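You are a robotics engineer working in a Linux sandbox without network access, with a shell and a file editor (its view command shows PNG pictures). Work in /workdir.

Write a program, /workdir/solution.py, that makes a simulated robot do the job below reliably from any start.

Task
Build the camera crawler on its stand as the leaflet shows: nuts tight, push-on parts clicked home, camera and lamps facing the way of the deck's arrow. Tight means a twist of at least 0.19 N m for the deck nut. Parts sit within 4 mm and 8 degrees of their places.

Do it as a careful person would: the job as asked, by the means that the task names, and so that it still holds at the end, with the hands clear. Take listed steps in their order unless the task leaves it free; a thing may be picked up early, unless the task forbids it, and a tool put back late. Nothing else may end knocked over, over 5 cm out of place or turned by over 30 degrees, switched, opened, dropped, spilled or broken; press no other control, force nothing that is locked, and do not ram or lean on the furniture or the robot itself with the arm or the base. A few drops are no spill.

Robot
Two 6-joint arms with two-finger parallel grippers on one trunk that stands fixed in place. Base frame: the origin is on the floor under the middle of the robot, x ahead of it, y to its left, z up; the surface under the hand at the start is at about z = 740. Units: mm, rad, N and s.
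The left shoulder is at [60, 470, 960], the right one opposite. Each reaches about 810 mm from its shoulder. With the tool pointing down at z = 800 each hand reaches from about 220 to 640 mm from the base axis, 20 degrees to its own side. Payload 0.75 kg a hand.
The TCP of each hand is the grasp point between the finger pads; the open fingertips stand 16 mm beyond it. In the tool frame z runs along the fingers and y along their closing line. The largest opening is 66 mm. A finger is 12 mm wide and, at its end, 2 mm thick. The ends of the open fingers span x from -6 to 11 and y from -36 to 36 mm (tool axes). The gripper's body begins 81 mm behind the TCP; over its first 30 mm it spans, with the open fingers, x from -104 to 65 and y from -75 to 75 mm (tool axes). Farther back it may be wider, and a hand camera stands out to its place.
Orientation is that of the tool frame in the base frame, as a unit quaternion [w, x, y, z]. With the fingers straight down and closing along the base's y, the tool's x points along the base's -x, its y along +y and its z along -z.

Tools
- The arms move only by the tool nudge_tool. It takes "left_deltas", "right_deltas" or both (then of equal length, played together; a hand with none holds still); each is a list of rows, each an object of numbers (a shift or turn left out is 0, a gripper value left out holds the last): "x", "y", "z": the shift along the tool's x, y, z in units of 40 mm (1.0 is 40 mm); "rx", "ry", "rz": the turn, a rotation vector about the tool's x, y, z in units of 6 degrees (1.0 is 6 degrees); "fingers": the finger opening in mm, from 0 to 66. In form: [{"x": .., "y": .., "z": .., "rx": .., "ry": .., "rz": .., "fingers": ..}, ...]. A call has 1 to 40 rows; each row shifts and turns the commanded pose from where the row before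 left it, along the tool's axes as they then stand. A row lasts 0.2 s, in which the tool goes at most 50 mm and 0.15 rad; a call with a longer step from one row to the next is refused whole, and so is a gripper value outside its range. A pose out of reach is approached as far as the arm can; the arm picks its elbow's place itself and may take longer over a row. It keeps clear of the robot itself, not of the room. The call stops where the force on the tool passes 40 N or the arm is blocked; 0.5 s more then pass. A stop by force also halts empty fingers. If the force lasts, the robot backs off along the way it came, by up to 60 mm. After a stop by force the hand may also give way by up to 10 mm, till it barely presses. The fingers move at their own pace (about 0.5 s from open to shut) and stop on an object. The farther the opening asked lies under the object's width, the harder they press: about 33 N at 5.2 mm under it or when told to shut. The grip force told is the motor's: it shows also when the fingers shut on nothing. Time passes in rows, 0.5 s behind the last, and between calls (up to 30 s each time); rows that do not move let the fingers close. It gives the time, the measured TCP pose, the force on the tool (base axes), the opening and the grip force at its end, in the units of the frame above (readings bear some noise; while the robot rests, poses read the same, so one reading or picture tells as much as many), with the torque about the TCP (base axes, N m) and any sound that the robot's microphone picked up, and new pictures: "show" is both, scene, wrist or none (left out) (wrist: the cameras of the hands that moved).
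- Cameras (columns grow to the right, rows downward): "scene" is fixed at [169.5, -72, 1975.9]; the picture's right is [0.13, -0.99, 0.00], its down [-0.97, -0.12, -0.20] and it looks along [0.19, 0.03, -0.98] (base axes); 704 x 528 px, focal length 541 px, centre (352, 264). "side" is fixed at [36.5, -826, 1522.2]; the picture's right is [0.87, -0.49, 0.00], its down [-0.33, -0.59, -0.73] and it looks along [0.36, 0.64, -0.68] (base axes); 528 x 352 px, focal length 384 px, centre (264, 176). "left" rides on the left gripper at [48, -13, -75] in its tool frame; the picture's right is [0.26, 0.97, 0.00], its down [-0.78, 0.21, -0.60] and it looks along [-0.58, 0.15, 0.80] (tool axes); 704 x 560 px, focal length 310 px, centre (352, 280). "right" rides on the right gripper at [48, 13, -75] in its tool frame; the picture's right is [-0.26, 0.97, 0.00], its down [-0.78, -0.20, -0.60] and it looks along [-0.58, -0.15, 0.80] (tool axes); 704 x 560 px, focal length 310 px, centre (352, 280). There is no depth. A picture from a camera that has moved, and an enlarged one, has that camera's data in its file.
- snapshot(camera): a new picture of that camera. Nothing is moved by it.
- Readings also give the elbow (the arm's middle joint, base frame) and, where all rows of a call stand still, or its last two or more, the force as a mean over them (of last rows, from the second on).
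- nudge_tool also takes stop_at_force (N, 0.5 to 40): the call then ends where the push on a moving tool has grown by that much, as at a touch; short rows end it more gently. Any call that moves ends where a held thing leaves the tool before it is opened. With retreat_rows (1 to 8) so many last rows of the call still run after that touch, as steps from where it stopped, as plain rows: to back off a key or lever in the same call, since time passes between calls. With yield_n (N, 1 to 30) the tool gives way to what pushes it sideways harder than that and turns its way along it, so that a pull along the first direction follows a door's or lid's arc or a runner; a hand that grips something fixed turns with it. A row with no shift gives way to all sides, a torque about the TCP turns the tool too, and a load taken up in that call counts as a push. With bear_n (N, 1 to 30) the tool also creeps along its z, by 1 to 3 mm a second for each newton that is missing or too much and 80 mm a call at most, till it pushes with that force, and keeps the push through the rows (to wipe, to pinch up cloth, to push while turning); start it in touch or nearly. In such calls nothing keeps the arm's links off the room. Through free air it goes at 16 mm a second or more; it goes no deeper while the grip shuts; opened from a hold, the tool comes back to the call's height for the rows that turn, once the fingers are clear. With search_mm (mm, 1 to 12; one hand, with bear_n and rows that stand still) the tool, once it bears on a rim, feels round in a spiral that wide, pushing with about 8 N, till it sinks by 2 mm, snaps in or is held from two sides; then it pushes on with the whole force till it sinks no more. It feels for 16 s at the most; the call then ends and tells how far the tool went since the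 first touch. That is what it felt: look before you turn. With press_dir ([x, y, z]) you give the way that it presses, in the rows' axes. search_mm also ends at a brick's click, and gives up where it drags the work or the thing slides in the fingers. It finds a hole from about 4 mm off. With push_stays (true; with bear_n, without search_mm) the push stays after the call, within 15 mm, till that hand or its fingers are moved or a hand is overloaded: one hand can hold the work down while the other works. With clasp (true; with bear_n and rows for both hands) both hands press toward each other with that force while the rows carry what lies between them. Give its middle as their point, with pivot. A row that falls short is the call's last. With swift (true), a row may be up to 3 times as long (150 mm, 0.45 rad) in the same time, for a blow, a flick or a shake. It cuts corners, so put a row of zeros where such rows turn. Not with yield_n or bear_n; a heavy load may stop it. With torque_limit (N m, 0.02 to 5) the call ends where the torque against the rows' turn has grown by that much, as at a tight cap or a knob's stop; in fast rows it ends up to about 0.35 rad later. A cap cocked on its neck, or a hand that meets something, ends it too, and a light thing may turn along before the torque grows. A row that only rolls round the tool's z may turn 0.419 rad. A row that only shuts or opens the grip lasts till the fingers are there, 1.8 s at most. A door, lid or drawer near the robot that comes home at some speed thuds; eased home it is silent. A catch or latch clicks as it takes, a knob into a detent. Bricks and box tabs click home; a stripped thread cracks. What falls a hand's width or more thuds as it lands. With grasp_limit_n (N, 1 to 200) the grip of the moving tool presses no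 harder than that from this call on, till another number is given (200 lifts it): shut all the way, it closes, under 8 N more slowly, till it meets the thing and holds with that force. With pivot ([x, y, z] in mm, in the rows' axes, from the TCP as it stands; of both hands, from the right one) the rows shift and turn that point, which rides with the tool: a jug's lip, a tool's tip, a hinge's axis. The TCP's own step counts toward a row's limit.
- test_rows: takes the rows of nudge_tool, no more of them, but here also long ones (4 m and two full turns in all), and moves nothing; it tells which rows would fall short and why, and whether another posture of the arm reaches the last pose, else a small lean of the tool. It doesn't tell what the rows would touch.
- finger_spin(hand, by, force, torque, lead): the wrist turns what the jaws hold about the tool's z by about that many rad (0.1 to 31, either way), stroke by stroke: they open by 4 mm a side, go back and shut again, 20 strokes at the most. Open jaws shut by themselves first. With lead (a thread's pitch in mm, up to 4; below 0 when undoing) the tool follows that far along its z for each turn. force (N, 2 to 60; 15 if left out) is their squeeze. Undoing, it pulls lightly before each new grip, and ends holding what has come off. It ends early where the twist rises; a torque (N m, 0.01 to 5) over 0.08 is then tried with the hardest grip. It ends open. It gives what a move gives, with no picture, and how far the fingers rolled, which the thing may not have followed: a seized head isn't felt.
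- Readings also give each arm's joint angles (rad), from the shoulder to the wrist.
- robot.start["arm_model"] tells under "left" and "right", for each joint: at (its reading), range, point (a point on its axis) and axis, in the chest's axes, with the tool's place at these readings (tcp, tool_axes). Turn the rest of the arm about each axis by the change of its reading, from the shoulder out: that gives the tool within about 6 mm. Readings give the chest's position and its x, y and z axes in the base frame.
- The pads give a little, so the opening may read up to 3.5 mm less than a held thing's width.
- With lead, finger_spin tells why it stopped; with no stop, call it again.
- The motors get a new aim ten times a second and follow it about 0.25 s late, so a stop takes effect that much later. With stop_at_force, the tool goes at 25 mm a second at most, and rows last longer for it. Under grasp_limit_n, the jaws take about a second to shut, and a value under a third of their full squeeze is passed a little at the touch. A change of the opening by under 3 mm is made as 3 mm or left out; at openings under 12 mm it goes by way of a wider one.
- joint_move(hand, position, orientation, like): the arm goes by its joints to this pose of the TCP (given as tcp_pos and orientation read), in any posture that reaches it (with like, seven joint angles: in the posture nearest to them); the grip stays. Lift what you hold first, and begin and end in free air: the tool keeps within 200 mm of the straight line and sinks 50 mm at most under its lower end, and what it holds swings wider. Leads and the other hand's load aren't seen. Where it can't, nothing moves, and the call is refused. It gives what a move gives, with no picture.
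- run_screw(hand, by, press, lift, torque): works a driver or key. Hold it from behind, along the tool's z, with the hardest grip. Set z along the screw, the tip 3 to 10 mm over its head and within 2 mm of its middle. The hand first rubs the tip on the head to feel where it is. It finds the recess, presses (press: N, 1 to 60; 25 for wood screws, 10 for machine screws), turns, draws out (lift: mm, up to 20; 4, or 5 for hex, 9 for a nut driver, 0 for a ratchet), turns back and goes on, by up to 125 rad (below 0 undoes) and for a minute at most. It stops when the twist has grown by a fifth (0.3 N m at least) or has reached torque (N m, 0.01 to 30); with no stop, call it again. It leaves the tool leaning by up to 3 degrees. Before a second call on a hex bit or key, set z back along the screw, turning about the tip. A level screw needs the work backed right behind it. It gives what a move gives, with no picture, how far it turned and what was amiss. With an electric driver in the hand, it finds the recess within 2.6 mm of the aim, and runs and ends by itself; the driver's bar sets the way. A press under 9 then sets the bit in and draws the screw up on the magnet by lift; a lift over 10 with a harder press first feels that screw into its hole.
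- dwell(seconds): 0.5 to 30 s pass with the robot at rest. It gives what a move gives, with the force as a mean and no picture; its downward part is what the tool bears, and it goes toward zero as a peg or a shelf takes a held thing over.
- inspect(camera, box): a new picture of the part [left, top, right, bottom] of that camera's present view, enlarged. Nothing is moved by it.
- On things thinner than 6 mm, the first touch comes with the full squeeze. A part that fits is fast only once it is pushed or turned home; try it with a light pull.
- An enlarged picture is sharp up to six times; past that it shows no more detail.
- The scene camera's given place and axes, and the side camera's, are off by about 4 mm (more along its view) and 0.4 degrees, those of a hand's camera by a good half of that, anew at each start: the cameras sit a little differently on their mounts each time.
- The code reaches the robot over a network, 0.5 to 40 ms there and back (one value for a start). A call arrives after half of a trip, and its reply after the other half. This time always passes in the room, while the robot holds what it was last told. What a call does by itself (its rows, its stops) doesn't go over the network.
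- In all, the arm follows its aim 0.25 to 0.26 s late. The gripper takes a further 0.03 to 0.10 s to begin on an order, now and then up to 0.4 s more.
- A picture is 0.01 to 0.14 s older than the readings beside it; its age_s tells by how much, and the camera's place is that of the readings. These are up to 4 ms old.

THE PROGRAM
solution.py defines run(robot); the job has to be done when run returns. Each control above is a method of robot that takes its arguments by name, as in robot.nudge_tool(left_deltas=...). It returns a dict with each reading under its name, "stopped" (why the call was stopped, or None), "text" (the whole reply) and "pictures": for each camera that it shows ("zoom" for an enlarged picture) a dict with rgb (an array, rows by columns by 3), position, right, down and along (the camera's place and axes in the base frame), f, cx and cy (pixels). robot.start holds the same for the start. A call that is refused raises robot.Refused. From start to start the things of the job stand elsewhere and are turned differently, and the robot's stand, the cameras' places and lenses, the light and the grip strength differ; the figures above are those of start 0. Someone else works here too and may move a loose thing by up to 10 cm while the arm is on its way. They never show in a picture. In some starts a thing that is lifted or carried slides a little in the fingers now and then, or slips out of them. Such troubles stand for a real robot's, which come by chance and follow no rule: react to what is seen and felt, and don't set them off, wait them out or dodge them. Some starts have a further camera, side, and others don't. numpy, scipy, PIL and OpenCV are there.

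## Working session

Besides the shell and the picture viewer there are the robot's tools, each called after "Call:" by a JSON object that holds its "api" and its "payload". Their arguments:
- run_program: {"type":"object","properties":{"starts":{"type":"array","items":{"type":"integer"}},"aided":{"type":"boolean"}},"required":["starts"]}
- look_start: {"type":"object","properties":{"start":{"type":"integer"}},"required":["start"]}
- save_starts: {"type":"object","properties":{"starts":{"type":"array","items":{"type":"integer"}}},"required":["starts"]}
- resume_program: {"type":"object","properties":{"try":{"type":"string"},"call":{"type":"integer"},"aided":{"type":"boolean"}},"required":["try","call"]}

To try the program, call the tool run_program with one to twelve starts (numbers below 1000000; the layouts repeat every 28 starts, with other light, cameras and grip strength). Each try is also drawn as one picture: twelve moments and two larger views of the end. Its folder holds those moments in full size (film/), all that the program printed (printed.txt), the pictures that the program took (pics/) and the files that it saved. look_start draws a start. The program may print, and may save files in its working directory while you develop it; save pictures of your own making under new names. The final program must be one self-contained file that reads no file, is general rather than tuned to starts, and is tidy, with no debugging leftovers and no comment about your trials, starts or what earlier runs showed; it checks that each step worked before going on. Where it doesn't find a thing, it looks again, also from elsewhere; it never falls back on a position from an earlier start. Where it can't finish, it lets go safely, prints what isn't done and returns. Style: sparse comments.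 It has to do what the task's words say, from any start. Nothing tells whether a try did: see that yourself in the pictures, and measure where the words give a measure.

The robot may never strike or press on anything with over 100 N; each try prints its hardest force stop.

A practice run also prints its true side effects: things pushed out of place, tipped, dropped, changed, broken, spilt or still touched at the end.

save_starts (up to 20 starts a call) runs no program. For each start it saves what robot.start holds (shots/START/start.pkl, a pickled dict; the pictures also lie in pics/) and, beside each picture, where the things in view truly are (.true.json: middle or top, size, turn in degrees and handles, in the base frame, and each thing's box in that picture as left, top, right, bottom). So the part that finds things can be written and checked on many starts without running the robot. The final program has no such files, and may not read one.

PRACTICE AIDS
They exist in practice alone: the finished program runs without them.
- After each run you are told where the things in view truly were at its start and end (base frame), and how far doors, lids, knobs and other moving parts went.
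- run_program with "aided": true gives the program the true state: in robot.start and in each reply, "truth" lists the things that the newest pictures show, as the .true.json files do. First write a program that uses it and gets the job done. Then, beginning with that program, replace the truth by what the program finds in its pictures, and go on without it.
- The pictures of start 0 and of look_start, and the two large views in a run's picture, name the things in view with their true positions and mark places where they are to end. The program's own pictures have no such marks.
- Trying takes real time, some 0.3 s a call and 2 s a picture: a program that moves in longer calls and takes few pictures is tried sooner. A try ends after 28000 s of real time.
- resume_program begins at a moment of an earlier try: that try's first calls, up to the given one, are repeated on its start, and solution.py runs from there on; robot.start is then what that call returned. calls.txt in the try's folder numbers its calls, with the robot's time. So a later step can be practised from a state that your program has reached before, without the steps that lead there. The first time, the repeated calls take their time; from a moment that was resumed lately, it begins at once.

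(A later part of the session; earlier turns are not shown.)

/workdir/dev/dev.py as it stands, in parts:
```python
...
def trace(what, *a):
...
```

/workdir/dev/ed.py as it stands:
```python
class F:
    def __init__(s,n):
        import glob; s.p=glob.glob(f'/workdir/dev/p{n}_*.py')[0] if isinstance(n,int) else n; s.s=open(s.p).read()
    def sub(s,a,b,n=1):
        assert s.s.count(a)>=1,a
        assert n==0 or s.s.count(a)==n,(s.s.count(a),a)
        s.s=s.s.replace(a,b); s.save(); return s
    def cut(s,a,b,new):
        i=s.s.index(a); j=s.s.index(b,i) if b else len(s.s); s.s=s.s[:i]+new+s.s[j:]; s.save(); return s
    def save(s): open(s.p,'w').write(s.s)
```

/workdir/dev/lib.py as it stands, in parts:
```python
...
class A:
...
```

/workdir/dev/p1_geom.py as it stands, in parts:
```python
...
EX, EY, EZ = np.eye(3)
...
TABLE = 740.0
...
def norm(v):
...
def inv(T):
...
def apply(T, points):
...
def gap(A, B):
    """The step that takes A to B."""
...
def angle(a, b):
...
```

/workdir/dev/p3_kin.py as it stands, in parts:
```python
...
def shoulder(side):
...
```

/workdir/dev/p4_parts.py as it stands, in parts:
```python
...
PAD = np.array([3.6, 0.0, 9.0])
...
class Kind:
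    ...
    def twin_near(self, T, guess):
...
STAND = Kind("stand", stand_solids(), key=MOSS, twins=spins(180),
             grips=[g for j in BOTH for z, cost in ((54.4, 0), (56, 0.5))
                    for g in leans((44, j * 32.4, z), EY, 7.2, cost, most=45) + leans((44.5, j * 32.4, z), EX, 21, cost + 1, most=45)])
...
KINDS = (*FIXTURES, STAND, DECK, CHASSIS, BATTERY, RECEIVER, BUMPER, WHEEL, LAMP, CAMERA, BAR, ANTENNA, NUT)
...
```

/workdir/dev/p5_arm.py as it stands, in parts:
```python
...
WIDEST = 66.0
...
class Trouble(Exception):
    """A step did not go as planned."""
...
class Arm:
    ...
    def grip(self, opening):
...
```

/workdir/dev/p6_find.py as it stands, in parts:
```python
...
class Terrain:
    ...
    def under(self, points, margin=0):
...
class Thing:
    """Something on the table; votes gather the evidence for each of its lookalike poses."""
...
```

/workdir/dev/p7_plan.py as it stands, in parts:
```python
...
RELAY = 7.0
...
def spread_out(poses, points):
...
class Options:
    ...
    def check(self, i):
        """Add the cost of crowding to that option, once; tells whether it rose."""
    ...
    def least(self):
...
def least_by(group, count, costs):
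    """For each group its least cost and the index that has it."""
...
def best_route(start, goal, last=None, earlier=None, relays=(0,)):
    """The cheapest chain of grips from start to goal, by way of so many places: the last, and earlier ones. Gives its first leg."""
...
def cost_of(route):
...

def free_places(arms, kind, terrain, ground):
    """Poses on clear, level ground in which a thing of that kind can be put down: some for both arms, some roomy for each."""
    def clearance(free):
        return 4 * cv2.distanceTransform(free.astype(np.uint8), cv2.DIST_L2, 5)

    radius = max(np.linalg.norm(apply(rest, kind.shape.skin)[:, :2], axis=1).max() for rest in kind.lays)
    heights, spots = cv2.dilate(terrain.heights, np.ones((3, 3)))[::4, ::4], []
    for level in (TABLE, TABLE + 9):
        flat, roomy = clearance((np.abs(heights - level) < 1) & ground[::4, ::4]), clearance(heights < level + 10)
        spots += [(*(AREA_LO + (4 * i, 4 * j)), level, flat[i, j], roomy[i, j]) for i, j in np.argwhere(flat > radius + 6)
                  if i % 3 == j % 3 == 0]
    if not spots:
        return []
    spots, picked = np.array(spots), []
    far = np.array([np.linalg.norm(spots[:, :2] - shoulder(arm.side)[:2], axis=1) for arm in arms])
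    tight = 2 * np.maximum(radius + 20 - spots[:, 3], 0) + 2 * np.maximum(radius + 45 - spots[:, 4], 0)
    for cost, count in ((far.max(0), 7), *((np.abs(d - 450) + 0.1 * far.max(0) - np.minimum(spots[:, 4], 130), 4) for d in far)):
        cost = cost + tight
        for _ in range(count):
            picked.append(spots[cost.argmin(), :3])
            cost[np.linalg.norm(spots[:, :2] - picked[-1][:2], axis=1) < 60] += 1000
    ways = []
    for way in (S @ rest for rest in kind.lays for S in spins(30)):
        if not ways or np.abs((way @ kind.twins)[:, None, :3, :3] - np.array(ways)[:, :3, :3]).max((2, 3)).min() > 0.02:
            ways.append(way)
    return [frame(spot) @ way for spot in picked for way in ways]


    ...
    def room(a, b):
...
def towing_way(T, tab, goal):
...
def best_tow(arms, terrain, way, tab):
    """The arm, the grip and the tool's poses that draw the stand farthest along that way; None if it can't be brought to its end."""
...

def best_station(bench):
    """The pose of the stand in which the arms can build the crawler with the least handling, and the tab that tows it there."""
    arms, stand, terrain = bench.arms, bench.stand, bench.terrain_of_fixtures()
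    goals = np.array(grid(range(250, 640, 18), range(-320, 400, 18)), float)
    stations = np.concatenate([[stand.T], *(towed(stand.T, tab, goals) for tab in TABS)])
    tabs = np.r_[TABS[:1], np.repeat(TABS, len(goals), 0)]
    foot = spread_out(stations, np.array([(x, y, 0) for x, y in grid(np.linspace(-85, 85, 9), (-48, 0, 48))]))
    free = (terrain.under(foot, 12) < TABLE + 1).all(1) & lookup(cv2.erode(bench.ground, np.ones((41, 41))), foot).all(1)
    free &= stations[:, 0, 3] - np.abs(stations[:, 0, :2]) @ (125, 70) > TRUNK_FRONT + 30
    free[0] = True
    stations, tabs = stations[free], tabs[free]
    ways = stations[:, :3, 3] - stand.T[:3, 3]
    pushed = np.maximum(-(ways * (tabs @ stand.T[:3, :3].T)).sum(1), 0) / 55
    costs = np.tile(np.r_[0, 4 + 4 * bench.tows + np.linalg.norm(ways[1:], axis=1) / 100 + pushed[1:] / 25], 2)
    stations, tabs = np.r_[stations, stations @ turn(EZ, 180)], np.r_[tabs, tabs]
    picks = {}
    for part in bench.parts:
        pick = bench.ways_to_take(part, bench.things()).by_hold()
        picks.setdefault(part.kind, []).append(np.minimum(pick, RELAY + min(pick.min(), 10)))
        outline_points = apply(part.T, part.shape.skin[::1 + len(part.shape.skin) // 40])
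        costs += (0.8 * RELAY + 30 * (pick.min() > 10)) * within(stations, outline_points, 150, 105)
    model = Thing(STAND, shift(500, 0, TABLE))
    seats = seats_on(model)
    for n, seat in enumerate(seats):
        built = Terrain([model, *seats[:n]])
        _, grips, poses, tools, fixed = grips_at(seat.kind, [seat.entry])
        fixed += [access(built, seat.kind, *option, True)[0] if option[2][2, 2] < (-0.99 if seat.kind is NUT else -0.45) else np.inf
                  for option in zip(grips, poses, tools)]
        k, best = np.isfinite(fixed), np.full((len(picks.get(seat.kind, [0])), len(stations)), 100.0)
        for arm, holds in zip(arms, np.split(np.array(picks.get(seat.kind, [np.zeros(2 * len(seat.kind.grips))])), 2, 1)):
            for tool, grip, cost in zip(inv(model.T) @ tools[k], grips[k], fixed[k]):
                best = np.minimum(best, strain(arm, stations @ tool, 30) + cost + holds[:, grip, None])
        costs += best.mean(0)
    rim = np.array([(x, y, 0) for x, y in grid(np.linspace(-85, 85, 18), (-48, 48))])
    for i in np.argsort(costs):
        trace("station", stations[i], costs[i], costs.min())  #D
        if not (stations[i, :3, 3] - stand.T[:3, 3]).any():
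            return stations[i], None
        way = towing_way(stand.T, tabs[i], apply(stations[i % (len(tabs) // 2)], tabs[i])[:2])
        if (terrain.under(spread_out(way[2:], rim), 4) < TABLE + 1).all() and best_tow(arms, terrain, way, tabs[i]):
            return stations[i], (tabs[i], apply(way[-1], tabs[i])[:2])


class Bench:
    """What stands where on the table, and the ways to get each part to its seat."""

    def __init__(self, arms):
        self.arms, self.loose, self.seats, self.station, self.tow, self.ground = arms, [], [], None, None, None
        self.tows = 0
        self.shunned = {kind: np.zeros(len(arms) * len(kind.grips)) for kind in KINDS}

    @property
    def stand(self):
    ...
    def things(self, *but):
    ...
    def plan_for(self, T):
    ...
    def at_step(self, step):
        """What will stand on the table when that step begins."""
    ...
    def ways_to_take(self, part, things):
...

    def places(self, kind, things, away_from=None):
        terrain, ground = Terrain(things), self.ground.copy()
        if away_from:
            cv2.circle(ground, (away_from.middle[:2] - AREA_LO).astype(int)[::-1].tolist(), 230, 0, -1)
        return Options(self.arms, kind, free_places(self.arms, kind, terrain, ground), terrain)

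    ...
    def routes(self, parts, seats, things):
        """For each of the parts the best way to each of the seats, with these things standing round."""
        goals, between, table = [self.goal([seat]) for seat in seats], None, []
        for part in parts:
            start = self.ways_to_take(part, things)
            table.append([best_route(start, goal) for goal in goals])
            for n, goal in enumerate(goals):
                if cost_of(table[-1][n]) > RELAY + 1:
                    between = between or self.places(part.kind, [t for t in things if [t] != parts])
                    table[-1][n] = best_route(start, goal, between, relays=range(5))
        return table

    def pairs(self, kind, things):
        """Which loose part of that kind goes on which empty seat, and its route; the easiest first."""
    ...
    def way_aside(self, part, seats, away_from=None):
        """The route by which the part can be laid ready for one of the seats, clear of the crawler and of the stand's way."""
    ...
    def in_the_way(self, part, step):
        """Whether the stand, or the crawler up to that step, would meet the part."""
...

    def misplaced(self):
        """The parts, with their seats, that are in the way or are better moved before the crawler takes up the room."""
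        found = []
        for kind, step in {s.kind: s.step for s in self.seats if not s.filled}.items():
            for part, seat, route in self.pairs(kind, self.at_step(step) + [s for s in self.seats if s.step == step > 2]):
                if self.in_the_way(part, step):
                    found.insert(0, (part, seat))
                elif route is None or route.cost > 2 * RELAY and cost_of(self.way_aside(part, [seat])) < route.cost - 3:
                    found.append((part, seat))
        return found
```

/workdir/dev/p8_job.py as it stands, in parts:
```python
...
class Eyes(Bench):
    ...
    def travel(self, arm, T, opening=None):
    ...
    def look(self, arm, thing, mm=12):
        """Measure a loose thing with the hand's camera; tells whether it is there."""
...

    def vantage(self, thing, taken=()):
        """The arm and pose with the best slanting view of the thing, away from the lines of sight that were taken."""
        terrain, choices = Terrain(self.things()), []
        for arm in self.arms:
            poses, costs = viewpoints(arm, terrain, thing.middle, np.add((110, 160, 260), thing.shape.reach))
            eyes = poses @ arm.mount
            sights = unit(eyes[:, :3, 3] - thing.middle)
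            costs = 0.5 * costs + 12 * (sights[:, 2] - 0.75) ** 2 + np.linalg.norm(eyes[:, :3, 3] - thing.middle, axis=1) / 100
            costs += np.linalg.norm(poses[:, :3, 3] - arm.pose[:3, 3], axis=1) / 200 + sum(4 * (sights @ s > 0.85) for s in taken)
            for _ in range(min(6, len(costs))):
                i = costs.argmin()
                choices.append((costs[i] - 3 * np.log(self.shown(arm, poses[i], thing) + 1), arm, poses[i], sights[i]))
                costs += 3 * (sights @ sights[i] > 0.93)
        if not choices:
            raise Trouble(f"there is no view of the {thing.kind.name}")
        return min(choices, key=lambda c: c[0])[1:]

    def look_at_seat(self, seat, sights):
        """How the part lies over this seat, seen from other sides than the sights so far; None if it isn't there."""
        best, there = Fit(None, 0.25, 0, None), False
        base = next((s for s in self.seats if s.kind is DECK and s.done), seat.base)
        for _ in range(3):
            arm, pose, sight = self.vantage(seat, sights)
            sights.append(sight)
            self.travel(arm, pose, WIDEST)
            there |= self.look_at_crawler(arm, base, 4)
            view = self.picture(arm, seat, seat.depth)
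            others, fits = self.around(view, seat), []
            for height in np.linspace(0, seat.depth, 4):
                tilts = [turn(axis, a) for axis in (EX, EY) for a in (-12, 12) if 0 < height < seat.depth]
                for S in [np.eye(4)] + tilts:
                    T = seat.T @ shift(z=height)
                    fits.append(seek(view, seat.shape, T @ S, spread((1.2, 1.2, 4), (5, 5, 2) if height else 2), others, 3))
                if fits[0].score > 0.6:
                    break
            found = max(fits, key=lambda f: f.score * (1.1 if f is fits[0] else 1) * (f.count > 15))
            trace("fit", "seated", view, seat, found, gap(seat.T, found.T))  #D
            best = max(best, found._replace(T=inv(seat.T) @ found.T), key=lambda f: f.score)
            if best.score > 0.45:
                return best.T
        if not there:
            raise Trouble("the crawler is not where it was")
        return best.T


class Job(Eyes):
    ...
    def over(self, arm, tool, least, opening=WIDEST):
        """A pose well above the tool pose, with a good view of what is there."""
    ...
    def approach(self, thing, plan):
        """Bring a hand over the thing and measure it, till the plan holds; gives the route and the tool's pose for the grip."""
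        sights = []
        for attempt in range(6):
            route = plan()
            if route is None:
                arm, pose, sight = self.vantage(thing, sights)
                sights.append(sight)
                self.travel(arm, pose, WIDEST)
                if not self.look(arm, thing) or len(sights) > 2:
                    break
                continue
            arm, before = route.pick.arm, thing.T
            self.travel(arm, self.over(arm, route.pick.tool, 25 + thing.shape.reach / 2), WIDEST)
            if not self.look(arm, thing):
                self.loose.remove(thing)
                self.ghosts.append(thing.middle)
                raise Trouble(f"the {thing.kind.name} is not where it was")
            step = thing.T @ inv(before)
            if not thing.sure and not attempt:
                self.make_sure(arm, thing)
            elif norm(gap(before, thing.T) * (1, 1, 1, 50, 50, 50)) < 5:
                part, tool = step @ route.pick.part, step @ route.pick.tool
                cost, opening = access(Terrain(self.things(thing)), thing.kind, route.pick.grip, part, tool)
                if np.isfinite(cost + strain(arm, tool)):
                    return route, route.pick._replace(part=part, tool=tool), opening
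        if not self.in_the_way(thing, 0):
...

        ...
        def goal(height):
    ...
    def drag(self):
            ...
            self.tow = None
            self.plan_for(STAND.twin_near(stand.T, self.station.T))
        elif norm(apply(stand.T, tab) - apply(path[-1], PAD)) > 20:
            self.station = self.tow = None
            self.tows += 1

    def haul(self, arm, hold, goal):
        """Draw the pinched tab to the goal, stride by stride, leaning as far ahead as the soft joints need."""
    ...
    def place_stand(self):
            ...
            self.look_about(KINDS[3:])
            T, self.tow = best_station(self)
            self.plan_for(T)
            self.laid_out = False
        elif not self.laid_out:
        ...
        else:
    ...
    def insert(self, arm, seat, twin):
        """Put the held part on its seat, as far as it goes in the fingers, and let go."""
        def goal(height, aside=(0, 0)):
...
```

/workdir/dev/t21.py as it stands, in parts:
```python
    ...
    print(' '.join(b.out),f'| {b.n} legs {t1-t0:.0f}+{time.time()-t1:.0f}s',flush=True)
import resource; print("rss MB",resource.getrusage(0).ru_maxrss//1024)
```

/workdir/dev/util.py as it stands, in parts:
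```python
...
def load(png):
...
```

```bash
cd /workdir/dev; ls /tmp/gap*; cat > t36.py <<'EOF'
from lib import *
s,k=sys.argv[1:3]
d=pickle.load(open(f'/tmp/gap{s}_{k}.pkl','rb'))
b=Bench([A('left'),A('right')]); b.ground=np.load(f'/tmp/ground{s}.npy'); b.loose=[Thing(KINDS[k],T) for k,T in d['loose']]; b.plan_for(d['st'])
t=b.loose[d['i']]
for x,f in zip(b.seats,d['filled']): x.filled=f
seats=[x for x in b.seats if x.kind is t.kind]
def tl(T): return round(angle(T[:3,2],-EZ))
def show(name,o):
    for i in range(len(o.cost)): o.check(i)
    k=np.flatnonzero(np.isfinite(o.cost)); print(name,len(o.cost),len(k),sorted({(int(o.arm[i]),int(o.grip[i]),tl(o.tool[i])) for i in k})[:14])
    return set(o.hold[k])
for x in seats:
    print(x.middle,[round(norm((x.middle-shoulder(a.side))[:2])) for a in b.arms]); g=show('goal',b.goal([x]))
st=show('start',b.ways_to_take(t,b.things())); pl=show('places',b.places(t.kind,b.things(t)))
print(g&st,g&pl,len(st&pl))
EOF
python3 t36.py 23 mas; python3 t36.py 25 ant; grep "^25" /tmp/planB.txt
```

```text
/tmp/gap23_mas.pkl
/tmp/gap23_mas.png
/tmp/gap25_ant.pkl
/tmp/gap25_ant.png
/tmp/gap25_dec.pkl
/tmp/gap25_dec.png
[469.86  78.46 874.8 ] [567, 685]
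goal 20 20 [(0, 16, 60), (0, 17, 60), (0, 18, 45), (0, 19, 45), (0, 20, 30), (0, 21, 30), (0, 22, 15), (0, 23, 15), (0, 24, 0), (0, 25, 0), (0, 27, 15), (0, 80, 30), (0, 81, 30), (0, 82, 15)]
start 33 25 [(1, 74, 15), (1, 75, 15), (1, 76, 30), (1, 77, 30), (1, 78, 45), (1, 79, 45), (1, 134, 15), (1, 162, 45), (1, 163, 45), (1, 164, 30), (1, 165, 30), (1, 166, 15), (1, 167, 15), (1, 169, 0)]
places 17187 16715 [(0, 0, 0), (0, 1, 0), (0, 2, 15), (0, 3, 15), (0, 4, 30), (0, 5, 30), (0, 6, 45), (0, 7, 45), (0, 9, 60), (0, 28, 60), (0, 30, 45), (0, 31, 45), (0, 32, 30), (0, 33, 30)]
set() {np.int64(81)} 25
[443.65  70.01 879.95] [554, 662]
goal 382 322 [(0, 14, 75), (0, 16, 60), (0, 17, 60), (0, 18, 45), (0, 19, 45), (0, 20, 30), (0, 21, 30), (0, 22, 15), (0, 24, 0), (0, 25, 0), (0, 27, 15), (0, 28, 30), (0, 29, 30), (0, 30, 45)]
[451.85  -5.54 879.95] [616, 608]
goal 236 184 [(0, 71, 15), (0, 74, 15), (1, 14, 75), (1, 16, 60), (1, 17, 60), (1, 18, 45), (1, 19, 45), (1, 20, 30), (1, 21, 30), (1, 22, 15), (1, 27, 15), (1, 28, 30), (1, 29, 30), (1, 30, 45)]
start 332 324 [(1, 18, 45), (1, 19, 45), (1, 20, 30), (1, 21, 30), (1, 22, 15), (1, 23, 15), (1, 24, 0), (1, 25, 0), (1, 26, 15), (1, 27, 15), (1, 28, 30), (1, 29, 30), (1, 30, 45), (1, 31, 45)]
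places 4792 4660 [(0, 16, 60), (0, 18, 45), (0, 19, 45), (0, 20, 30), (0, 21, 30), (0, 22, 15), (0, 23, 15), (0, 24, 0), (0, 25, 0), (0, 26, 15), (0, 27, 15), (0, 28, 30), (0, 29, 30), (0, 30, 45)]
{np.int64(162), np.int64(163), np.int64(164), np.int64(165), np.int64(166), np.int64(167), np.int64(170), np.int64(171), np.int64(172), np.int64(173), np.int64(174), np.int64(175), np.int64(114), np.int64(115), np.int64(116), np.int64(117), np.int64(118), np.int64(123), np.int64(124), np.int64(125), np.int64(126), np.int64(127)} {np.int64(160), np.int64(162), np.int64(163), np.int64(164), np.int64(165), np.int64(166), np.int64(167), np.int64(170), np.int64(171), np.int64(172), np.int64(173), np.int64(174), np.int64(175), np.int64(177), np.int64(71), np.int64(74), np.int64(114), np.int64(115), np.int64(116), np.int64(117), np.int64(118), np.int64(123), np.int64(124), np.int64(125), np.int64(126), np.int64(127)} 28
25: [524. 137.] 23 -> [362.  23.] -174 (29s) lamR0/0* lamR0/0* decL0/0* > | chaL8/0 wheR0/0 wheR15/15 wheR39/30 wheL39/30 batL0/0 bumR0/0 bumR30/30 decL1/0 decL0/0 NOROUTE(deck nut [849. 344. 752.] r1 take inf) recL15/15 masR45/45 lamR45/45 lamR45/45 antR15/15 NOROUTE(antenna [ 396. -142.  795.] r0 take 0) rolR0/0 rolR30/30 | 20 legs 29+14s
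```

```bash
cd /workdir/dev; cat > /tmp/e5.py <<'EOF'
import sys; sys.path.insert(0,'/workdir/dev')
from ed import F
f=F(7)
f.sub("def free_places(arms, kind, terrain, ground):","def free_places(arms, kind, terrain, ground, many=False):")
f.sub("np.argwhere(flat > radius + 6)\n                  if i % 3 == j % 3 == 0]","np.argwhere(flat > radius + 6)\n                  if i % (3 - many) == j % (3 - many) == 0]")
f.sub("""        cost = cost + tight
        for _ in range(count):""","""        cost = cost + tight / (1 + 3 * many)
        for _ in range(count * (1 + 2 * many)):""")
f.sub("axis=1) < 60] += 1000","axis=1) < 60 - 30 * many] += 1000")
f.sub("""    def places(self, kind, things, away_from=None):""","""    def places(self, kind, things, away_from=None, many=False):""")
f.sub("free_places(self.arms, kind, terrain, ground), terrain)","free_places(self.arms, kind, terrain, ground, many), terrain)")
f.sub("""                    table[-1][n] = best_route(start, goal, between, relays=range(5))
""","""                    table[-1][n] = best_route(start, goal, between, relays=range(5))
                if table[-1][n] is None and len(parts) == len(seats) == 1:
                    table[-1][n] = best_route(start, goal, self.places(part.kind, [t for t in things if t is not part], many=True), relays=range(5))
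""")
f.sub('''def best_station(bench):
    """The pose of the stand in which the arms can build the crawler with the least handling, and the tab that tows it there."""''','''def good_stations(bench):
    """Poses of the stand in which the arms can build the crawler with little handling, the best first, each with the tow that gets it there."""''')
f.sub("""        picks.setdefault(part.kind, []).append(np.minimum(pick, RELAY + min(pick.min(), 10)))
""","""        spots = bench.places(part.kind, bench.things())
        again = np.minimum(least_by(spots.hold, len(pick), spots.cost)[0], 20)
        picks.setdefault(part.kind, []).append(np.minimum(pick, RELAY + again + min(pick.min(), 10)))
""")
f.cut("    for i in np.argsort(costs):\n        trace(\"station\"","class Bench:",'''    offered = []
    for i in np.argsort(costs):
        if any(norm(gap(stations[i], T) * (1, 1, 1, 100, 100, 100)) < 35 for T in offered):
            continue
        way = towing_way(stand.T, tabs[i], apply(stations[i % (len(tabs) // 2)], tabs[i])[:2])
        stays = i % (len(tabs) // 2) == 0
        if stays or (terrain.under(spread_out(way[2:], rim), 4) < TABLE + 1).all() and best_tow(arms, terrain, way, tabs[i]):
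            trace("station", stations[i], costs[i], costs.min())  #D
            offered.append(stations[i])
            yield stations[i], None if stays else (tabs[i], apply(way[-1], tabs[i])[:2])


''')
f.cut("    def misplaced(self):",None,'''    def forecast(self):
        """For each part the step, the seat and the route that it will have when its turn comes."""
        for kind, step in {s.kind: s.step for s in self.seats if not s.filled}.items():
            for pair in self.pairs(kind, self.at_step(step) + [s for s in self.seats if s.step == step > 2]):
                yield step, *pair

    def snags(self):
        """How many parts would have no way to their seats, even if laid ready beforehand."""
        def aside(part, seat):
            route = self.way_aside(part, [seat])
            return route and route.relays

        return sum(not (route and not self.in_the_way(part, step) or aside(part, seat))
                   for step, part, seat, route in self.forecast() if self.ways_to_take(part, self.things()).least() < np.inf)

    def choose_station(self):
        tried = []
        for T, self.tow in itertools.islice(good_stations(self), 5):
            self.plan_for(T)
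            tried.append((self.snags(), T, self.tow))
            if not tried[-1][0]:
                break
        trace("say", "snags", [t[0] for t in tried])  #D
        _, T, self.tow = min(tried, key=lambda t: t[0])
        self.plan_for(T)

    def misplaced(self):
        """The parts, with their seats, that are in the way or are better moved before the crawler takes up the room."""
        found = []
        for step, part, seat, route in self.forecast():
            if self.in_the_way(part, step):
                found.insert(0, (part, seat))
            elif route is None or route.cost > 2 * RELAY and cost_of(self.way_aside(part, [seat])) < route.cost - 3:
                found.append((part, seat))
        return found
''')
f=F(8)
f.sub("""            T, self.tow = best_station(self)
            self.plan_for(T)
""","""            self.choose_station()
""")
f.sub("""            self.plan_for(STAND.twin_near(stand.T, self.station.T))
        elif norm(apply(stand.T, tab) - apply(path[-1], PAD)) > 20:
""","""            self.plan_for(STAND.twin_near(stand.T, self.station.T))
            astray = self.tows < 2 and self.snags()
        else:
            astray = norm(apply(stand.T, tab) - apply(path[-1], PAD)) > 20
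        if astray:
""")
f.cut("            if route is None:\n                arm, pose, sight","            step = thing.T @ inv(before)",'''            if route:
                arm, pose = route.pick.arm, self.over(route.pick.arm, route.pick.tool, 25 + thing.shape.reach / 2)
            elif len(sights) < 2:
                arm, pose = self.vantage(thing, sights)
            else:
                break
            before = thing.T
            if arm:
                self.travel(arm, pose, WIDEST)
            if not arm or not self.look(arm, thing):
                self.loose.remove(thing)
                self.ghosts.append(thing.middle)
                raise Trouble(f"the {thing.kind.name} is not where it was")
''')
f.sub("            elif norm(gap(before, thing.T) * (1, 1, 1, 50, 50, 50)) < 5:","            elif route and norm(gap(before, thing.T) * (1, 1, 1, 50, 50, 50)) < 5:")
f.sub('''    def vantage(self, thing, taken=()):
        """The arm and pose with the best slanting view of the thing, away from the lines of sight that were taken."""''','''    def vantage(self, thing, taken):
        """The arm and pose with the best slanting view of the thing; its line of sight joins those that were taken."""''')
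f.cut("        if not choices:\n            raise Trouble(f\"there is no view","    def look_at_seat",'''        if not choices:
            return None, None
        _, arm, pose, sight = min(choices, key=lambda c: c[0])
        taken.append(sight)
        return arm, pose

''')
f.sub("""            arm, pose, sight = self.vantage(seat, sights)
            sights.append(sight)
""","""            arm, pose = self.vantage(seat, sights)
            if not arm:
                break
""")
F('/workdir/dev/t21.py').sub("import resource","import resource").sub("def tl(T)","def trace(w,*a):\n    if w=='say': print('#',*a)\nimport lib; lib.trace=trace\ndef tl(T)")
EOF
python3 /tmp/e5.py; sed -n '/def approach/,/def pinch/p' p8_job.py; export OMP_NUM_THREADS=1; python3 t21.py 23 > /tmp/a.txt 2>&1 & python3 t21.py 25; wait; cat /tmp/a.txt
```

```text
    def approach(self, thing, plan):
        """Bring a hand over the thing and measure it, till the plan holds; gives the route and the tool's pose for the grip."""
        sights = []
        for attempt in range(6):
            route = plan()
            if route:
                arm, pose = route.pick.arm, self.over(route.pick.arm, route.pick.tool, 25 + thing.shape.reach / 2)
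            elif len(sights) < 2:
                arm, pose = self.vantage(thing, sights)
            else:
                break
            before = thing.T
            if arm:
                self.travel(arm, pose, WIDEST)
            if not arm or not self.look(arm, thing):
                self.loose.remove(thing)
                self.ghosts.append(thing.middle)
                raise Trouble(f"the {thing.kind.name} is not where it was")
            step = thing.T @ inv(before)
            if not thing.sure and not attempt:
                self.make_sure(arm, thing)
            elif route and norm(gap(before, thing.T) * (1, 1, 1, 50, 50, 50)) < 5:
                part, tool = step @ route.pick.part, step @ route.pick.tool
                cost, opening = access(Terrain(self.things(thing)), thing.kind, route.pick.grip, part, tool)
                if np.isfinite(cost + strain(arm, tool)):
                    return route, route.pick._replace(part=part, tool=tool), opening
        if not self.in_the_way(thing, 0):
            self.loose.remove(thing)
        raise Trouble(f"the {thing.kind.name} can't be got at")

    def pinch(self, arm, tool, opening, width):
# snags [0]
25: [524. 137.] 23 -> [362.  23.] -174 (41s) lamR0/0* lamR0/0* decL0/0* > | chaL8/0 wheR0/0 wheR15/15 wheR39/30 wheL39/30 batL0/0 bumR0/0 bumR30/30 decL1/0 decL0/0 NOROUTE(deck nut [849. 344. 752.] r1 take inf) recL15/15 masR45/45 lamR45/45 lamR45/45 antR15/15 antR0/0* antL15/15 rolR0/0 rolR30/30 | 22 legs 41+18s
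rss MB 687
# snags [1, 0]
23: [616. 164.] 172 -> [459.  97.] -179 (67s) lamL45/45* recL0/0* wheR7/8* wheL8/8* wheL54/50* > wheR45/50* wheL11/11* rolR0/0* decR60/30* | chaL0/0 wheL11/15 wheR15/15 wheL41/15 wheL49/45 batL5/0 bumR16/15 bumL30/30 decL1/15 decR45/45 decR45/45 recL15/15 masR45/45 lamL30/60 lamR30/30* lamR45/45 antL45/45 antR45/45 rolR45/45 rolR0/0* rolL45/45 | 30 legs 67+17s
rss MB 461
```

Call:
{"api": "run_program", "payload": {"starts": [1008,1009,1010,1011,1012,1013,1014], "aided": true}}

```text
start 1008: the program ran to its end; ended at 2848 s after 1621 calls; force stops 0; side effects: none; picture: runs/037_start1008/film.png
truly, at the start (base frame, mm): work stand middle [512.0, -15.0, 768.0], turned -118.0 degrees; crawler chassis middle [437.0, 473.0, 776.0], turned 159.0 degrees; drive wheel unit middle [479.0, -251.0, 787.0], turned -90.0 degrees; drive wheel unit middle [479.0, -339.0, 787.0], turned -90.0 degrees; drive wheel unit middle [361.0, -71.0, 768.0], turned -97.0 degrees; drive wheel unit middle [652.0, -465.0, 769.0], turned -70.0 degrees; battery pack middle [492.0, 161.0, 760.0], turned 112.0 degrees; crawler bumper middle [296.0, -490.0, 757.0], turned -171.0 degrees; crawler bumper middle [404.0, -541.0, 750.0], turned 56.0 degrees; crawler deck middle [541.0, 292.0, 766.0], turned 2.0 degrees; roll bar middle [467.0, -413.0, 799.0], turned 0.0 degrees; roll bar middle [467.0, -459.0, 799.0], turned 0.0 degrees; radio receiver middle [313.0, 339.0, 761.0], turned 156.0 degrees; mast camera middle [479.0, -162.0, 760.0], turned 3.0 degrees; deck nut middle [317.0, -166.0, 752.0], turned 86.0 degrees; deck nut middle [695.0, -302.0, 752.0], turned -116.0 degrees
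truly, at the end (base frame, mm): work stand middle [358.0, -68.0, 768.0], turned -108.0 degrees; crawler chassis middle [359.0, -69.0, 816.0], turned -108.0 degrees; drive wheel unit middle [344.0, 17.0, 810.0], turned -108.0 degrees; drive wheel unit middle [295.0, -131.0, 810.0], turned -108.0 degrees; drive wheel unit middle [422.0, -8.0, 810.0], turned 72.0 degrees; drive wheel unit middle [373.0, -156.0, 810.0], turned 72.0 degrees; battery pack middle [359.0, -69.0, 813.0], turned 72.0 degrees; crawler bumper middle [323.0, -176.0, 806.0], turned -108.0 degrees; crawler bumper middle [394.0, 38.0, 806.0], turned -108.0 degrees; crawler deck middle [359.0, -70.0, 841.0], turned -108.0 degrees; roll bar middle [467.0, -414.0, 799.0], turned 0.0 degrees; roll bar middle [467.0, -460.0, 799.0], turned 0.0 degrees; radio receiver middle [385.0, 9.0, 846.0], turned 72.0 degrees; mast camera middle [358.0, -74.0, 875.0], turned -108.0 degrees; deck nut middle [343.0, -117.0, 846.0], turned 48.0 degrees; deck nut middle [374.0, -22.0, 846.0], turned -159.0 degrees

  File "solution.py", line 2293, in take
    route, pick, opening = self.approach(thing, plan)
                           ~~~~~~~~~~~~~^^^^^^^^^^^^^
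  File "solution.py", line 2272, in approach
    raise Trouble(f"the {thing.kind.name} can't be got at")
<run_path>.Trouble: the lamp can't be got at

rss 453 done 14 calls 1621 real 2144 cpu 407 filled 14

start 1009: the program ran to its end; ended at 1967 s after 1121 calls; force stops 0; side effects: none; picture: runs/037_start1009/film.png
truly, at the start (base frame, mm): work stand middle [453.0, 37.0, 768.0], turned -178.0 degrees; crawler chassis middle [398.0, 450.0, 779.0], turned -162.0 degrees; drive wheel unit middle [581.0, -318.0, 787.0], turned -23.0 degrees; drive wheel unit middle [479.0, -289.0, 787.0], turned -90.0 degrees; drive wheel unit middle [569.0, -201.0, 787.0], turned -90.0 degrees; drive wheel unit middle [425.0, -494.0, 768.0], turned 2.0 degrees; battery pack middle [376.0, 254.0, 762.0], turned -86.0 degrees; crawler bumper middle [295.0, -328.0, 759.0], turned 173.0 degrees; crawler bumper middle [520.0, -510.0, 750.0], turned 147.0 degrees; crawler deck middle [506.0, 239.0, 765.0], turned 122.0 degrees; roll bar middle [467.0, -363.0, 799.0], turned 0.0 degrees; roll bar middle [467.0, -409.0, 799.0], turned 0.0 degrees; radio receiver middle [316.0, 310.0, 761.0], turned 84.0 degrees; mast camera middle [624.0, -434.0, 769.0], turned -50.0 degrees; deck nut middle [546.0, -73.0, 752.0], turned 67.0 degrees; deck nut middle [359.0, -110.0, 752.0], turned -58.0 degrees
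truly, at the end (base frame, mm): work stand middle [358.0, -65.0, 768.0], turned 172.0 degrees; crawler chassis middle [357.0, -65.0, 816.0], turned -8.0 degrees; drive wheel unit middle [440.0, -36.0, 810.0], turned 171.0 degrees; drive wheel unit middle [274.0, -94.0, 810.0], turned -8.0 degrees; drive wheel unit middle [286.0, -13.0, 810.0], turned 171.0 degrees; drive wheel unit middle [428.0, -116.0, 810.0], turned -8.0 degrees; battery pack middle [357.0, -65.0, 813.0], turned 172.0 degrees; crawler bumper middle [469.0, -81.0, 806.0], turned 171.0 degrees; crawler bumper middle [245.0, -49.0, 806.0], turned 171.0 degrees; crawler deck middle [357.0, -66.0, 841.0], turned 172.0 degrees; roll bar middle [363.0, -27.0, 883.0], turned -8.0 degrees; roll bar middle [351.0, -105.0, 883.0], turned -8.0 degrees; radio receiver middle [439.0, -78.0, 846.0], turned -9.0 degrees; mast camera middle [353.0, -65.0, 875.0], turned 172.0 degrees; deck nut middle [406.0, -72.0, 846.0], turned -60.0 degrees; deck nut middle [307.0, -58.0, 846.0], turned -67.0 degrees
rss 458 done 19 calls 1121 real 1533 cpu 192 filled 19

start 1010: the program ran to its end; ended at 3175 s after 1853 calls; force stops 1, the hardest at 40 N; side effects: none; picture: runs/037_start1010/film.png
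truly, at the start (base frame, mm): work stand middle [579.0, 162.0, 768.0], turned 95.0 degrees; crawler chassis middle [483.0, 593.0, 778.0], turned -91.0 degrees; drive wheel unit middle [498.0, -45.0, 772.0], turned 140.0 degrees; drive wheel unit middle [529.0, -189.0, 787.0], turned -90.0 degrees; drive wheel unit middle [619.0, -101.0, 787.0], turned -90.0 degrees; drive wheel unit middle [619.0, -189.0, 787.0], turned -90.0 degrees; battery pack middle [417.0, 373.0, 762.0], turned -91.0 degrees; crawler bumper middle [371.0, -222.0, 759.0], turned -54.0 degrees; crawler bumper middle [337.0, -391.0, 750.0], turned -173.0 degrees; crawler deck middle [554.0, 371.0, 769.0], turned -1.0 degrees; roll bar middle [517.0, -263.0, 799.0], turned 0.0 degrees; roll bar middle [517.0, -309.0, 799.0], turned 0.0 degrees; radio receiver middle [363.0, 18.0, 752.0], turned 15.0 degrees; mast camera middle [681.0, -369.0, 760.0], turned -32.0 degrees; deck nut middle [419.0, -310.0, 761.0], turned -21.0 degrees; deck nut middle [431.0, -417.0, 752.0], turned -81.0 degrees
truly, at the end (base frame, mm): work stand middle [377.0, 51.0, 768.0], turned 88.0 degrees; crawler chassis middle [377.0, 51.0, 816.0], turned 87.0 degrees; drive wheel unit middle [422.0, 127.0, 810.0], turned 87.0 degrees; drive wheel unit middle [414.0, -28.0, 810.0], turned 87.0 degrees; drive wheel unit middle [341.0, 131.0, 810.0], turned -93.0 degrees; drive wheel unit middle [333.0, -25.0, 810.0], turned -92.0 degrees; battery pack middle [378.0, 52.0, 813.0], turned -93.0 degrees; crawler bumper middle [372.0, -61.0, 806.0], turned -92.0 degrees; crawler bumper middle [382.0, 164.0, 806.0], turned -93.0 degrees; crawler deck middle [377.0, 52.0, 841.0], turned 87.0 degrees; roll bar middle [481.0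, -237.0, 755.0], turned -92.0 degrees; roll bar middle [337.0, 54.0, 883.0], turned 87.0 degrees; radio receiver middle [373.0, -31.0, 846.0], turned 87.0 degrees; mast camera middle [377.0, 56.0, 875.0], turned 86.0 degrees; deck nut middle [380.0, 101.0, 846.0], turned 57.0 degrees; deck nut middle [375.0, 1.0, 846.0], turned -62.0 degrees
ution.py", line 2293, in take
    route, pick, opening = self.approach(thing, plan)
                           ~~~~~~~~~~~~~^^^^^^^^^^^^^
  File "solution.py", line 2261, in approach
    raise Trouble(f"the {thing.kind.name} is not where it was")
<run_path>.Trouble: the roll bar is not where it was

rss 436 done 18 calls 1853 real 2264 cpu 397 filled 18

start 1011: the program ran to its end; ended at 2123 s after 1188 calls; force stops 0; side effects: none; picture: runs/037_start1011/film.png
truly, at the start (base frame, mm): work stand middle [535.0, 34.0, 768.0], turned -121.0 degrees; crawler chassis middle [522.0, 577.0, 777.0], turned 6.0 degrees; drive wheel unit middle [384.0, 62.0, 768.0], turned -149.0 degrees; drive wheel unit middle [479.0, -239.0, 787.0], turned -90.0 degrees; drive wheel unit middle [569.0, -151.0, 787.0], turned -90.0 degrees; drive wheel unit middle [569.0, -239.0, 787.0], turned -90.0 degrees; battery pack middle [405.0, 467.0, 762.0], turned 28.0 degrees; crawler bumper middle [405.0, -447.0, 750.0], turned -37.0 degrees; crawler bumper middle [294.0, -327.0, 759.0], turned -176.0 degrees; crawler deck middle [545.0, 357.0, 769.0], turned 0.0 degrees; roll bar middle [467.0, -313.0, 799.0], turned 0.0 degrees; roll bar middle [467.0, -359.0, 799.0], turned 0.0 degrees; radio receiver middle [329.0, 470.0, 761.0], turned 49.0 degrees; mast camera middle [598.0, -396.0, 760.0], turned 11.0 degrees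; deck nut middle [266.0, -222.0, 752.0], turned 30.0 degrees; deck nut middle [415.0, -101.0, 752.0], turned -91.0 degrees
truly, at the end (base frame, mm): work stand middle [330.0, -9.0, 768.0], turned -105.0 degrees; crawler chassis middle [330.0, -10.0, 816.0], turned -105.0 degrees; drive wheel unit middle [389.0, 54.0, 810.0], turned 75.0 degrees; drive wheel unit middle [348.0, -95.0, 810.0], turned 75.0 degrees; drive wheel unit middle [269.0, -74.0, 810.0], turned -105.0 degrees; drive wheel unit middle [310.0, 76.0, 810.0], turned -105.0 degrees; battery pack middle [330.0, -10.0, 813.0], turned -105.0 degrees; crawler bumper middle [300.0, -119.0, 806.0], turned -105.0 degrees; crawler bumper middle [359.0, 99.0, 806.0], turned 75.0 degrees; crawler deck middle [329.0, -9.0, 841.0], turned 75.0 degrees; roll bar middle [467.0, -323.0, 799.0], turned 0.0 degrees; roll bar middle [492.0, -36.0, 790.0], turned 59.0 degrees; radio receiver middle [329.0, 470.0, 761.0], turned 49.0 degrees; mast camera middle [311.0, -479.0, 760.0], turned 90.0 degrees; deck nut middle [317.0, -58.0, 846.0], turned 57.0 degrees; deck nut middle [415.0, -101.0, 752.0], turned -91.0 degrees
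ution.py", line 2293, in take
    route, pick, opening = self.approach(thing, plan)
                           ~~~~~~~~~~~~~^^^^^^^^^^^^^
  File "solution.py", line 2261, in approach
    raise Trouble(f"the {thing.kind.name} is not where it was")
<run_path>.Trouble: the deck nut is not where it was

rss 669 done 10 calls 1188 real 1850 cpu 413 filled 10

start 1012: the program ran to its end; ended at 1390 s after 845 calls; force stops 0; side effects: none; picture: runs/037_start1012/film.png
truly, at the start (base frame, mm): work stand middle [521.0, 22.0, 768.0], turned -90.0 degrees; crawler chassis middle [502.0, 465.0, 777.0], turned 170.0 degrees; drive wheel unit middle [366.0, -119.0, 768.0], turned -163.0 degrees; drive wheel unit middle [528.0, -285.0, 787.0], turned -91.0 degrees; drive wheel unit middle [619.0, -199.0, 787.0], turned -91.0 degrees; drive wheel unit middle [618.0, -287.0, 787.0], turned -91.0 degrees; battery pack middle [410.0, 216.0, 762.0], turned 84.0 degrees; crawler bumper middle [783.0, -473.0, 750.0], turned -118.0 degrees; crawler bumper middle [340.0, -366.0, 759.0], turned -96.0 degrees; crawler deck middle [555.0, 243.0, 769.0], turned -2.0 degrees; roll bar middle [514.0, -359.0, 799.0], turned -1.0 degrees; roll bar middle [514.0, -405.0, 799.0], turned -1.0 degrees; radio receiver middle [419.0, 133.0, 752.0], turned -83.0 degrees; mast camera middle [584.0, -488.0, 760.0], turned -139.0 degrees; deck nut middle [401.0, -11.0, 752.0], turned -12.0 degrees; deck nut middle [377.0, -280.0, 761.0], turned -55.0 degrees
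truly, at the end (base frame, mm): work stand middle [406.0, -50.0, 768.0], turned -108.0 degrees; crawler chassis middle [405.0, -51.0, 816.0], turned -108.0 degrees; drive wheel unit middle [420.0, -138.0, 810.0], turned 72.0 degrees; drive wheel unit middle [469.0, 11.0, 810.0], turned 72.0 degrees; drive wheel unit middle [391.0, 37.0, 810.0], turned -108.0 degrees; drive wheel unit middle [342.0, -112.0, 810.0], turned -108.0 degrees; battery pack middle [405.0, -51.0, 813.0], turned 72.0 degrees; crawler bumper middle [440.0, 57.0, 806.0], turned -108.0 degrees; crawler bumper middle [370.0, -158.0, 806.0], turned -108.0 degrees; crawler deck middle [405.0, -50.0, 841.0], turned -108.0 degrees; roll bar middle [514.0, -359.0, 799.0], turned -1.0 degrees; roll bar middle [514.0, -405.0, 799.0], turned -1.0 degrees; radio receiver middle [419.0, 133.0, 752.0], turned -83.0 degrees; mast camera middle [492.0, -499.0, 760.0], turned -140.0 degrees; deck nut middle [421.0, -3.0, 852.0], turned 35.0 degrees; deck nut middle [219.0, 8.0, 58.0], turned -12.0 degrees
^^^^^
  File "solution.py", line 2535, in tighten
    arm, tool = self.handiest(shift(z=25) @ tools, 34)
                ~~~~~~~~~~~~~^^^^^^^^^^^^^^^^^^^^^^^^^
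  File "solution.py", line 2513, in handiest
    raise Trouble("neither hand can get there")
<run_path>.Trouble: neither hand can get there

rss 465 done 9 calls 845 real 1228 cpu 217 filled 10

start 1013: the program ran to its end; ended at 1304 s after 745 calls; force stops 0; side effects: none; picture: runs/037_start1013/film.png
truly, at the start (base frame, mm): work stand middle [520.0, 20.0, 768.0], turned -90.0 degrees; crawler chassis middle [462.0, 469.0, 776.0], turned -1.0 degrees; drive wheel unit middle [515.0, -137.0, 768.0], turned 93.0 degrees; drive wheel unit middle [529.0, -289.0, 787.0], turned -90.0 degrees; drive wheel unit middle [623.0, -40.0, 768.0], turned 7.0 degrees; drive wheel unit middle [619.0, -289.0, 787.0], turned -90.0 degrees; battery pack middle [426.0, 244.0, 762.0], turned -91.0 degrees; crawler bumper middle [304.0, -408.0, 750.0], turned 173.0 degrees; crawler bumper middle [413.0, -530.0, 750.0], turned 79.0 degrees; crawler deck middle [563.0, 241.0, 769.0], turned -1.0 degrees; roll bar middle [517.0, -363.0, 799.0], turned 0.0 degrees; roll bar middle [517.0, -409.0, 799.0], turned 0.0 degrees; radio receiver middle [305.0, 410.0, 752.0], turned -174.0 degrees; mast camera middle [674.0, -404.0, 760.0], turned 110.0 degrees; deck nut middle [418.0, -15.0, 752.0], turned -63.0 degrees; deck nut middle [409.0, 45.0, 752.0], turned -128.0 degrees
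truly, at the end (base frame, mm): work stand middle [394.0, 12.0, 768.0], turned -133.0 degrees; crawler chassis middle [387.0, 2.0, 822.0], turned -135.0 degrees; drive wheel unit middle [304.0, -23.0, 807.0], turned -135.0 degrees; drive wheel unit middle [361.0, -81.0, 806.0], turned 45.0 degrees; drive wheel unit middle [622.0, -41.0, 768.0], turned 10.0 degrees; drive wheel unit middle [617.0, -293.0, 787.0], turned -88.0 degrees; battery pack middle [426.0, 244.0, 762.0], turned -91.0 degrees; crawler bumper middle [370.0, 606.0, 750.0], turned -60.0 degrees; crawler bumper middle [413.0, -530.0, 750.0], turned 79.0 degrees; crawler deck middle [563.0, 241.0, 769.0], turned -1.0 degrees; roll bar middle [518.0, -371.0, 799.0], turned 2.0 degrees; roll bar middle [520.0, -427.0, 799.0], turned 2.0 degrees; radio receiver middle [305.0, 410.0, 752.0], turned -174.0 degrees; mast camera middle [468.0, 559.0, 760.0], turned -121.0 degrees; deck nut middle [303.0, -206.0, 752.0], turned -70.0 degrees; deck nut middle [487.0, 355.0, 761.0], turned -98.0 degrees
ance
    self.finish(waiting[0])
    ~~~~~~~~~~~^^^^^^^^^^^^
  File "solution.py", line 2573, in finish
    off = self.look_at_seat(seat, sights)
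  File "solution.py", line 2230, in look_at_seat
    raise Trouble("the crawler is not where it was")
<run_path>.Trouble: the crawler is not where it was

rss 439 done 1 calls 745 real 1144 cpu 251 filled 3

start 1014: the program ran to its end; ended at 1777 s after 1060 calls; force stops 0; side effects: none; picture: runs/037_start1014/film.png
truly, at the start (base frame, mm): work stand middle [513.0, 52.0, 768.0], turned 171.0 degrees; crawler chassis middle [539.0, 455.0, 779.0], turned -6.0 degrees; drive wheel unit middle [466.0, -120.0, 768.0], turned -145.0 degrees; drive wheel unit middle [529.0, -289.0, 787.0], turned -90.0 degrees; drive wheel unit middle [336.0, -213.0, 772.0], turned 90.0 degrees; drive wheel unit middle [690.0, -437.0, 770.0], turned 26.0 degrees; battery pack middle [405.0, 285.0, 762.0], turned -97.0 degrees; crawler bumper middle [549.0, -517.0, 750.0], turned -125.0 degrees; crawler bumper middle [345.0, -533.0, 750.0], turned 172.0 degrees; crawler deck middle [541.0, 268.0, 769.0], turned -7.0 degrees; roll bar middle [517.0, -363.0, 799.0], turned 0.0 degrees; roll bar middle [517.0, -409.0, 799.0], turned 0.0 degrees; radio receiver middle [354.0, 389.0, 761.0], turned -89.0 degrees; mast camera middle [485.0, -205.0, 769.0], turned -6.0 degrees; deck nut middle [315.0, -293.0, 752.0], turned -170.0 degrees; deck nut middle [336.0, -369.0, 761.0], turned 133.0 degrees
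truly, at the end (base frame, mm): work stand middle [410.0, -42.0, 768.0], turned 172.0 degrees; crawler chassis middle [410.0, -42.0, 816.0], turned 172.0 degrees; drive wheel unit middle [327.0, -71.0, 810.0], turned -8.0 degrees; drive wheel unit middle [338.0, 9.0, 810.0], turned 172.0 degrees; drive wheel unit middle [481.0, -93.0, 810.0], turned -9.0 degrees; drive wheel unit middle [493.0, -13.0, 810.0], turned 172.0 degrees; battery pack middle [410.0, -43.0, 813.0], turned 172.0 degrees; crawler bumper middle [298.0, -26.0, 806.0], turned -9.0 degrees; crawler bumper middle [522.0, -58.0, 806.0], turned -8.0 degrees; crawler deck middle [410.0, -43.0, 841.0], turned -8.0 degrees; roll bar middle [517.0, -363.0, 799.0], turned 0.0 degrees; roll bar middle [517.0, -409.0, 799.0], turned 0.0 degrees; radio receiver middle [354.0, 389.0, 761.0], turned -89.0 degrees; mast camera middle [436.0, 604.0, 760.0], turned -121.0 degrees; deck nut middle [360.0, -35.0, 846.0], turned -177.0 degrees; deck nut middle [459.0, -49.0, 852.0], turned -92.0 degrees
^^^^^
  File "solution.py", line 2535, in tighten
    arm, tool = self.handiest(shift(z=25) @ tools, 34)
                ~~~~~~~~~~~~~^^^^^^^^^^^^^^^^^^^^^^^^^
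  File "solution.py", line 2513, in handiest
    raise Trouble("neither hand can get there")
<run_path>.Trouble: neither hand can get there

rss 466 done 10 calls 1060 real 1449 cpu 233 filled 11
```

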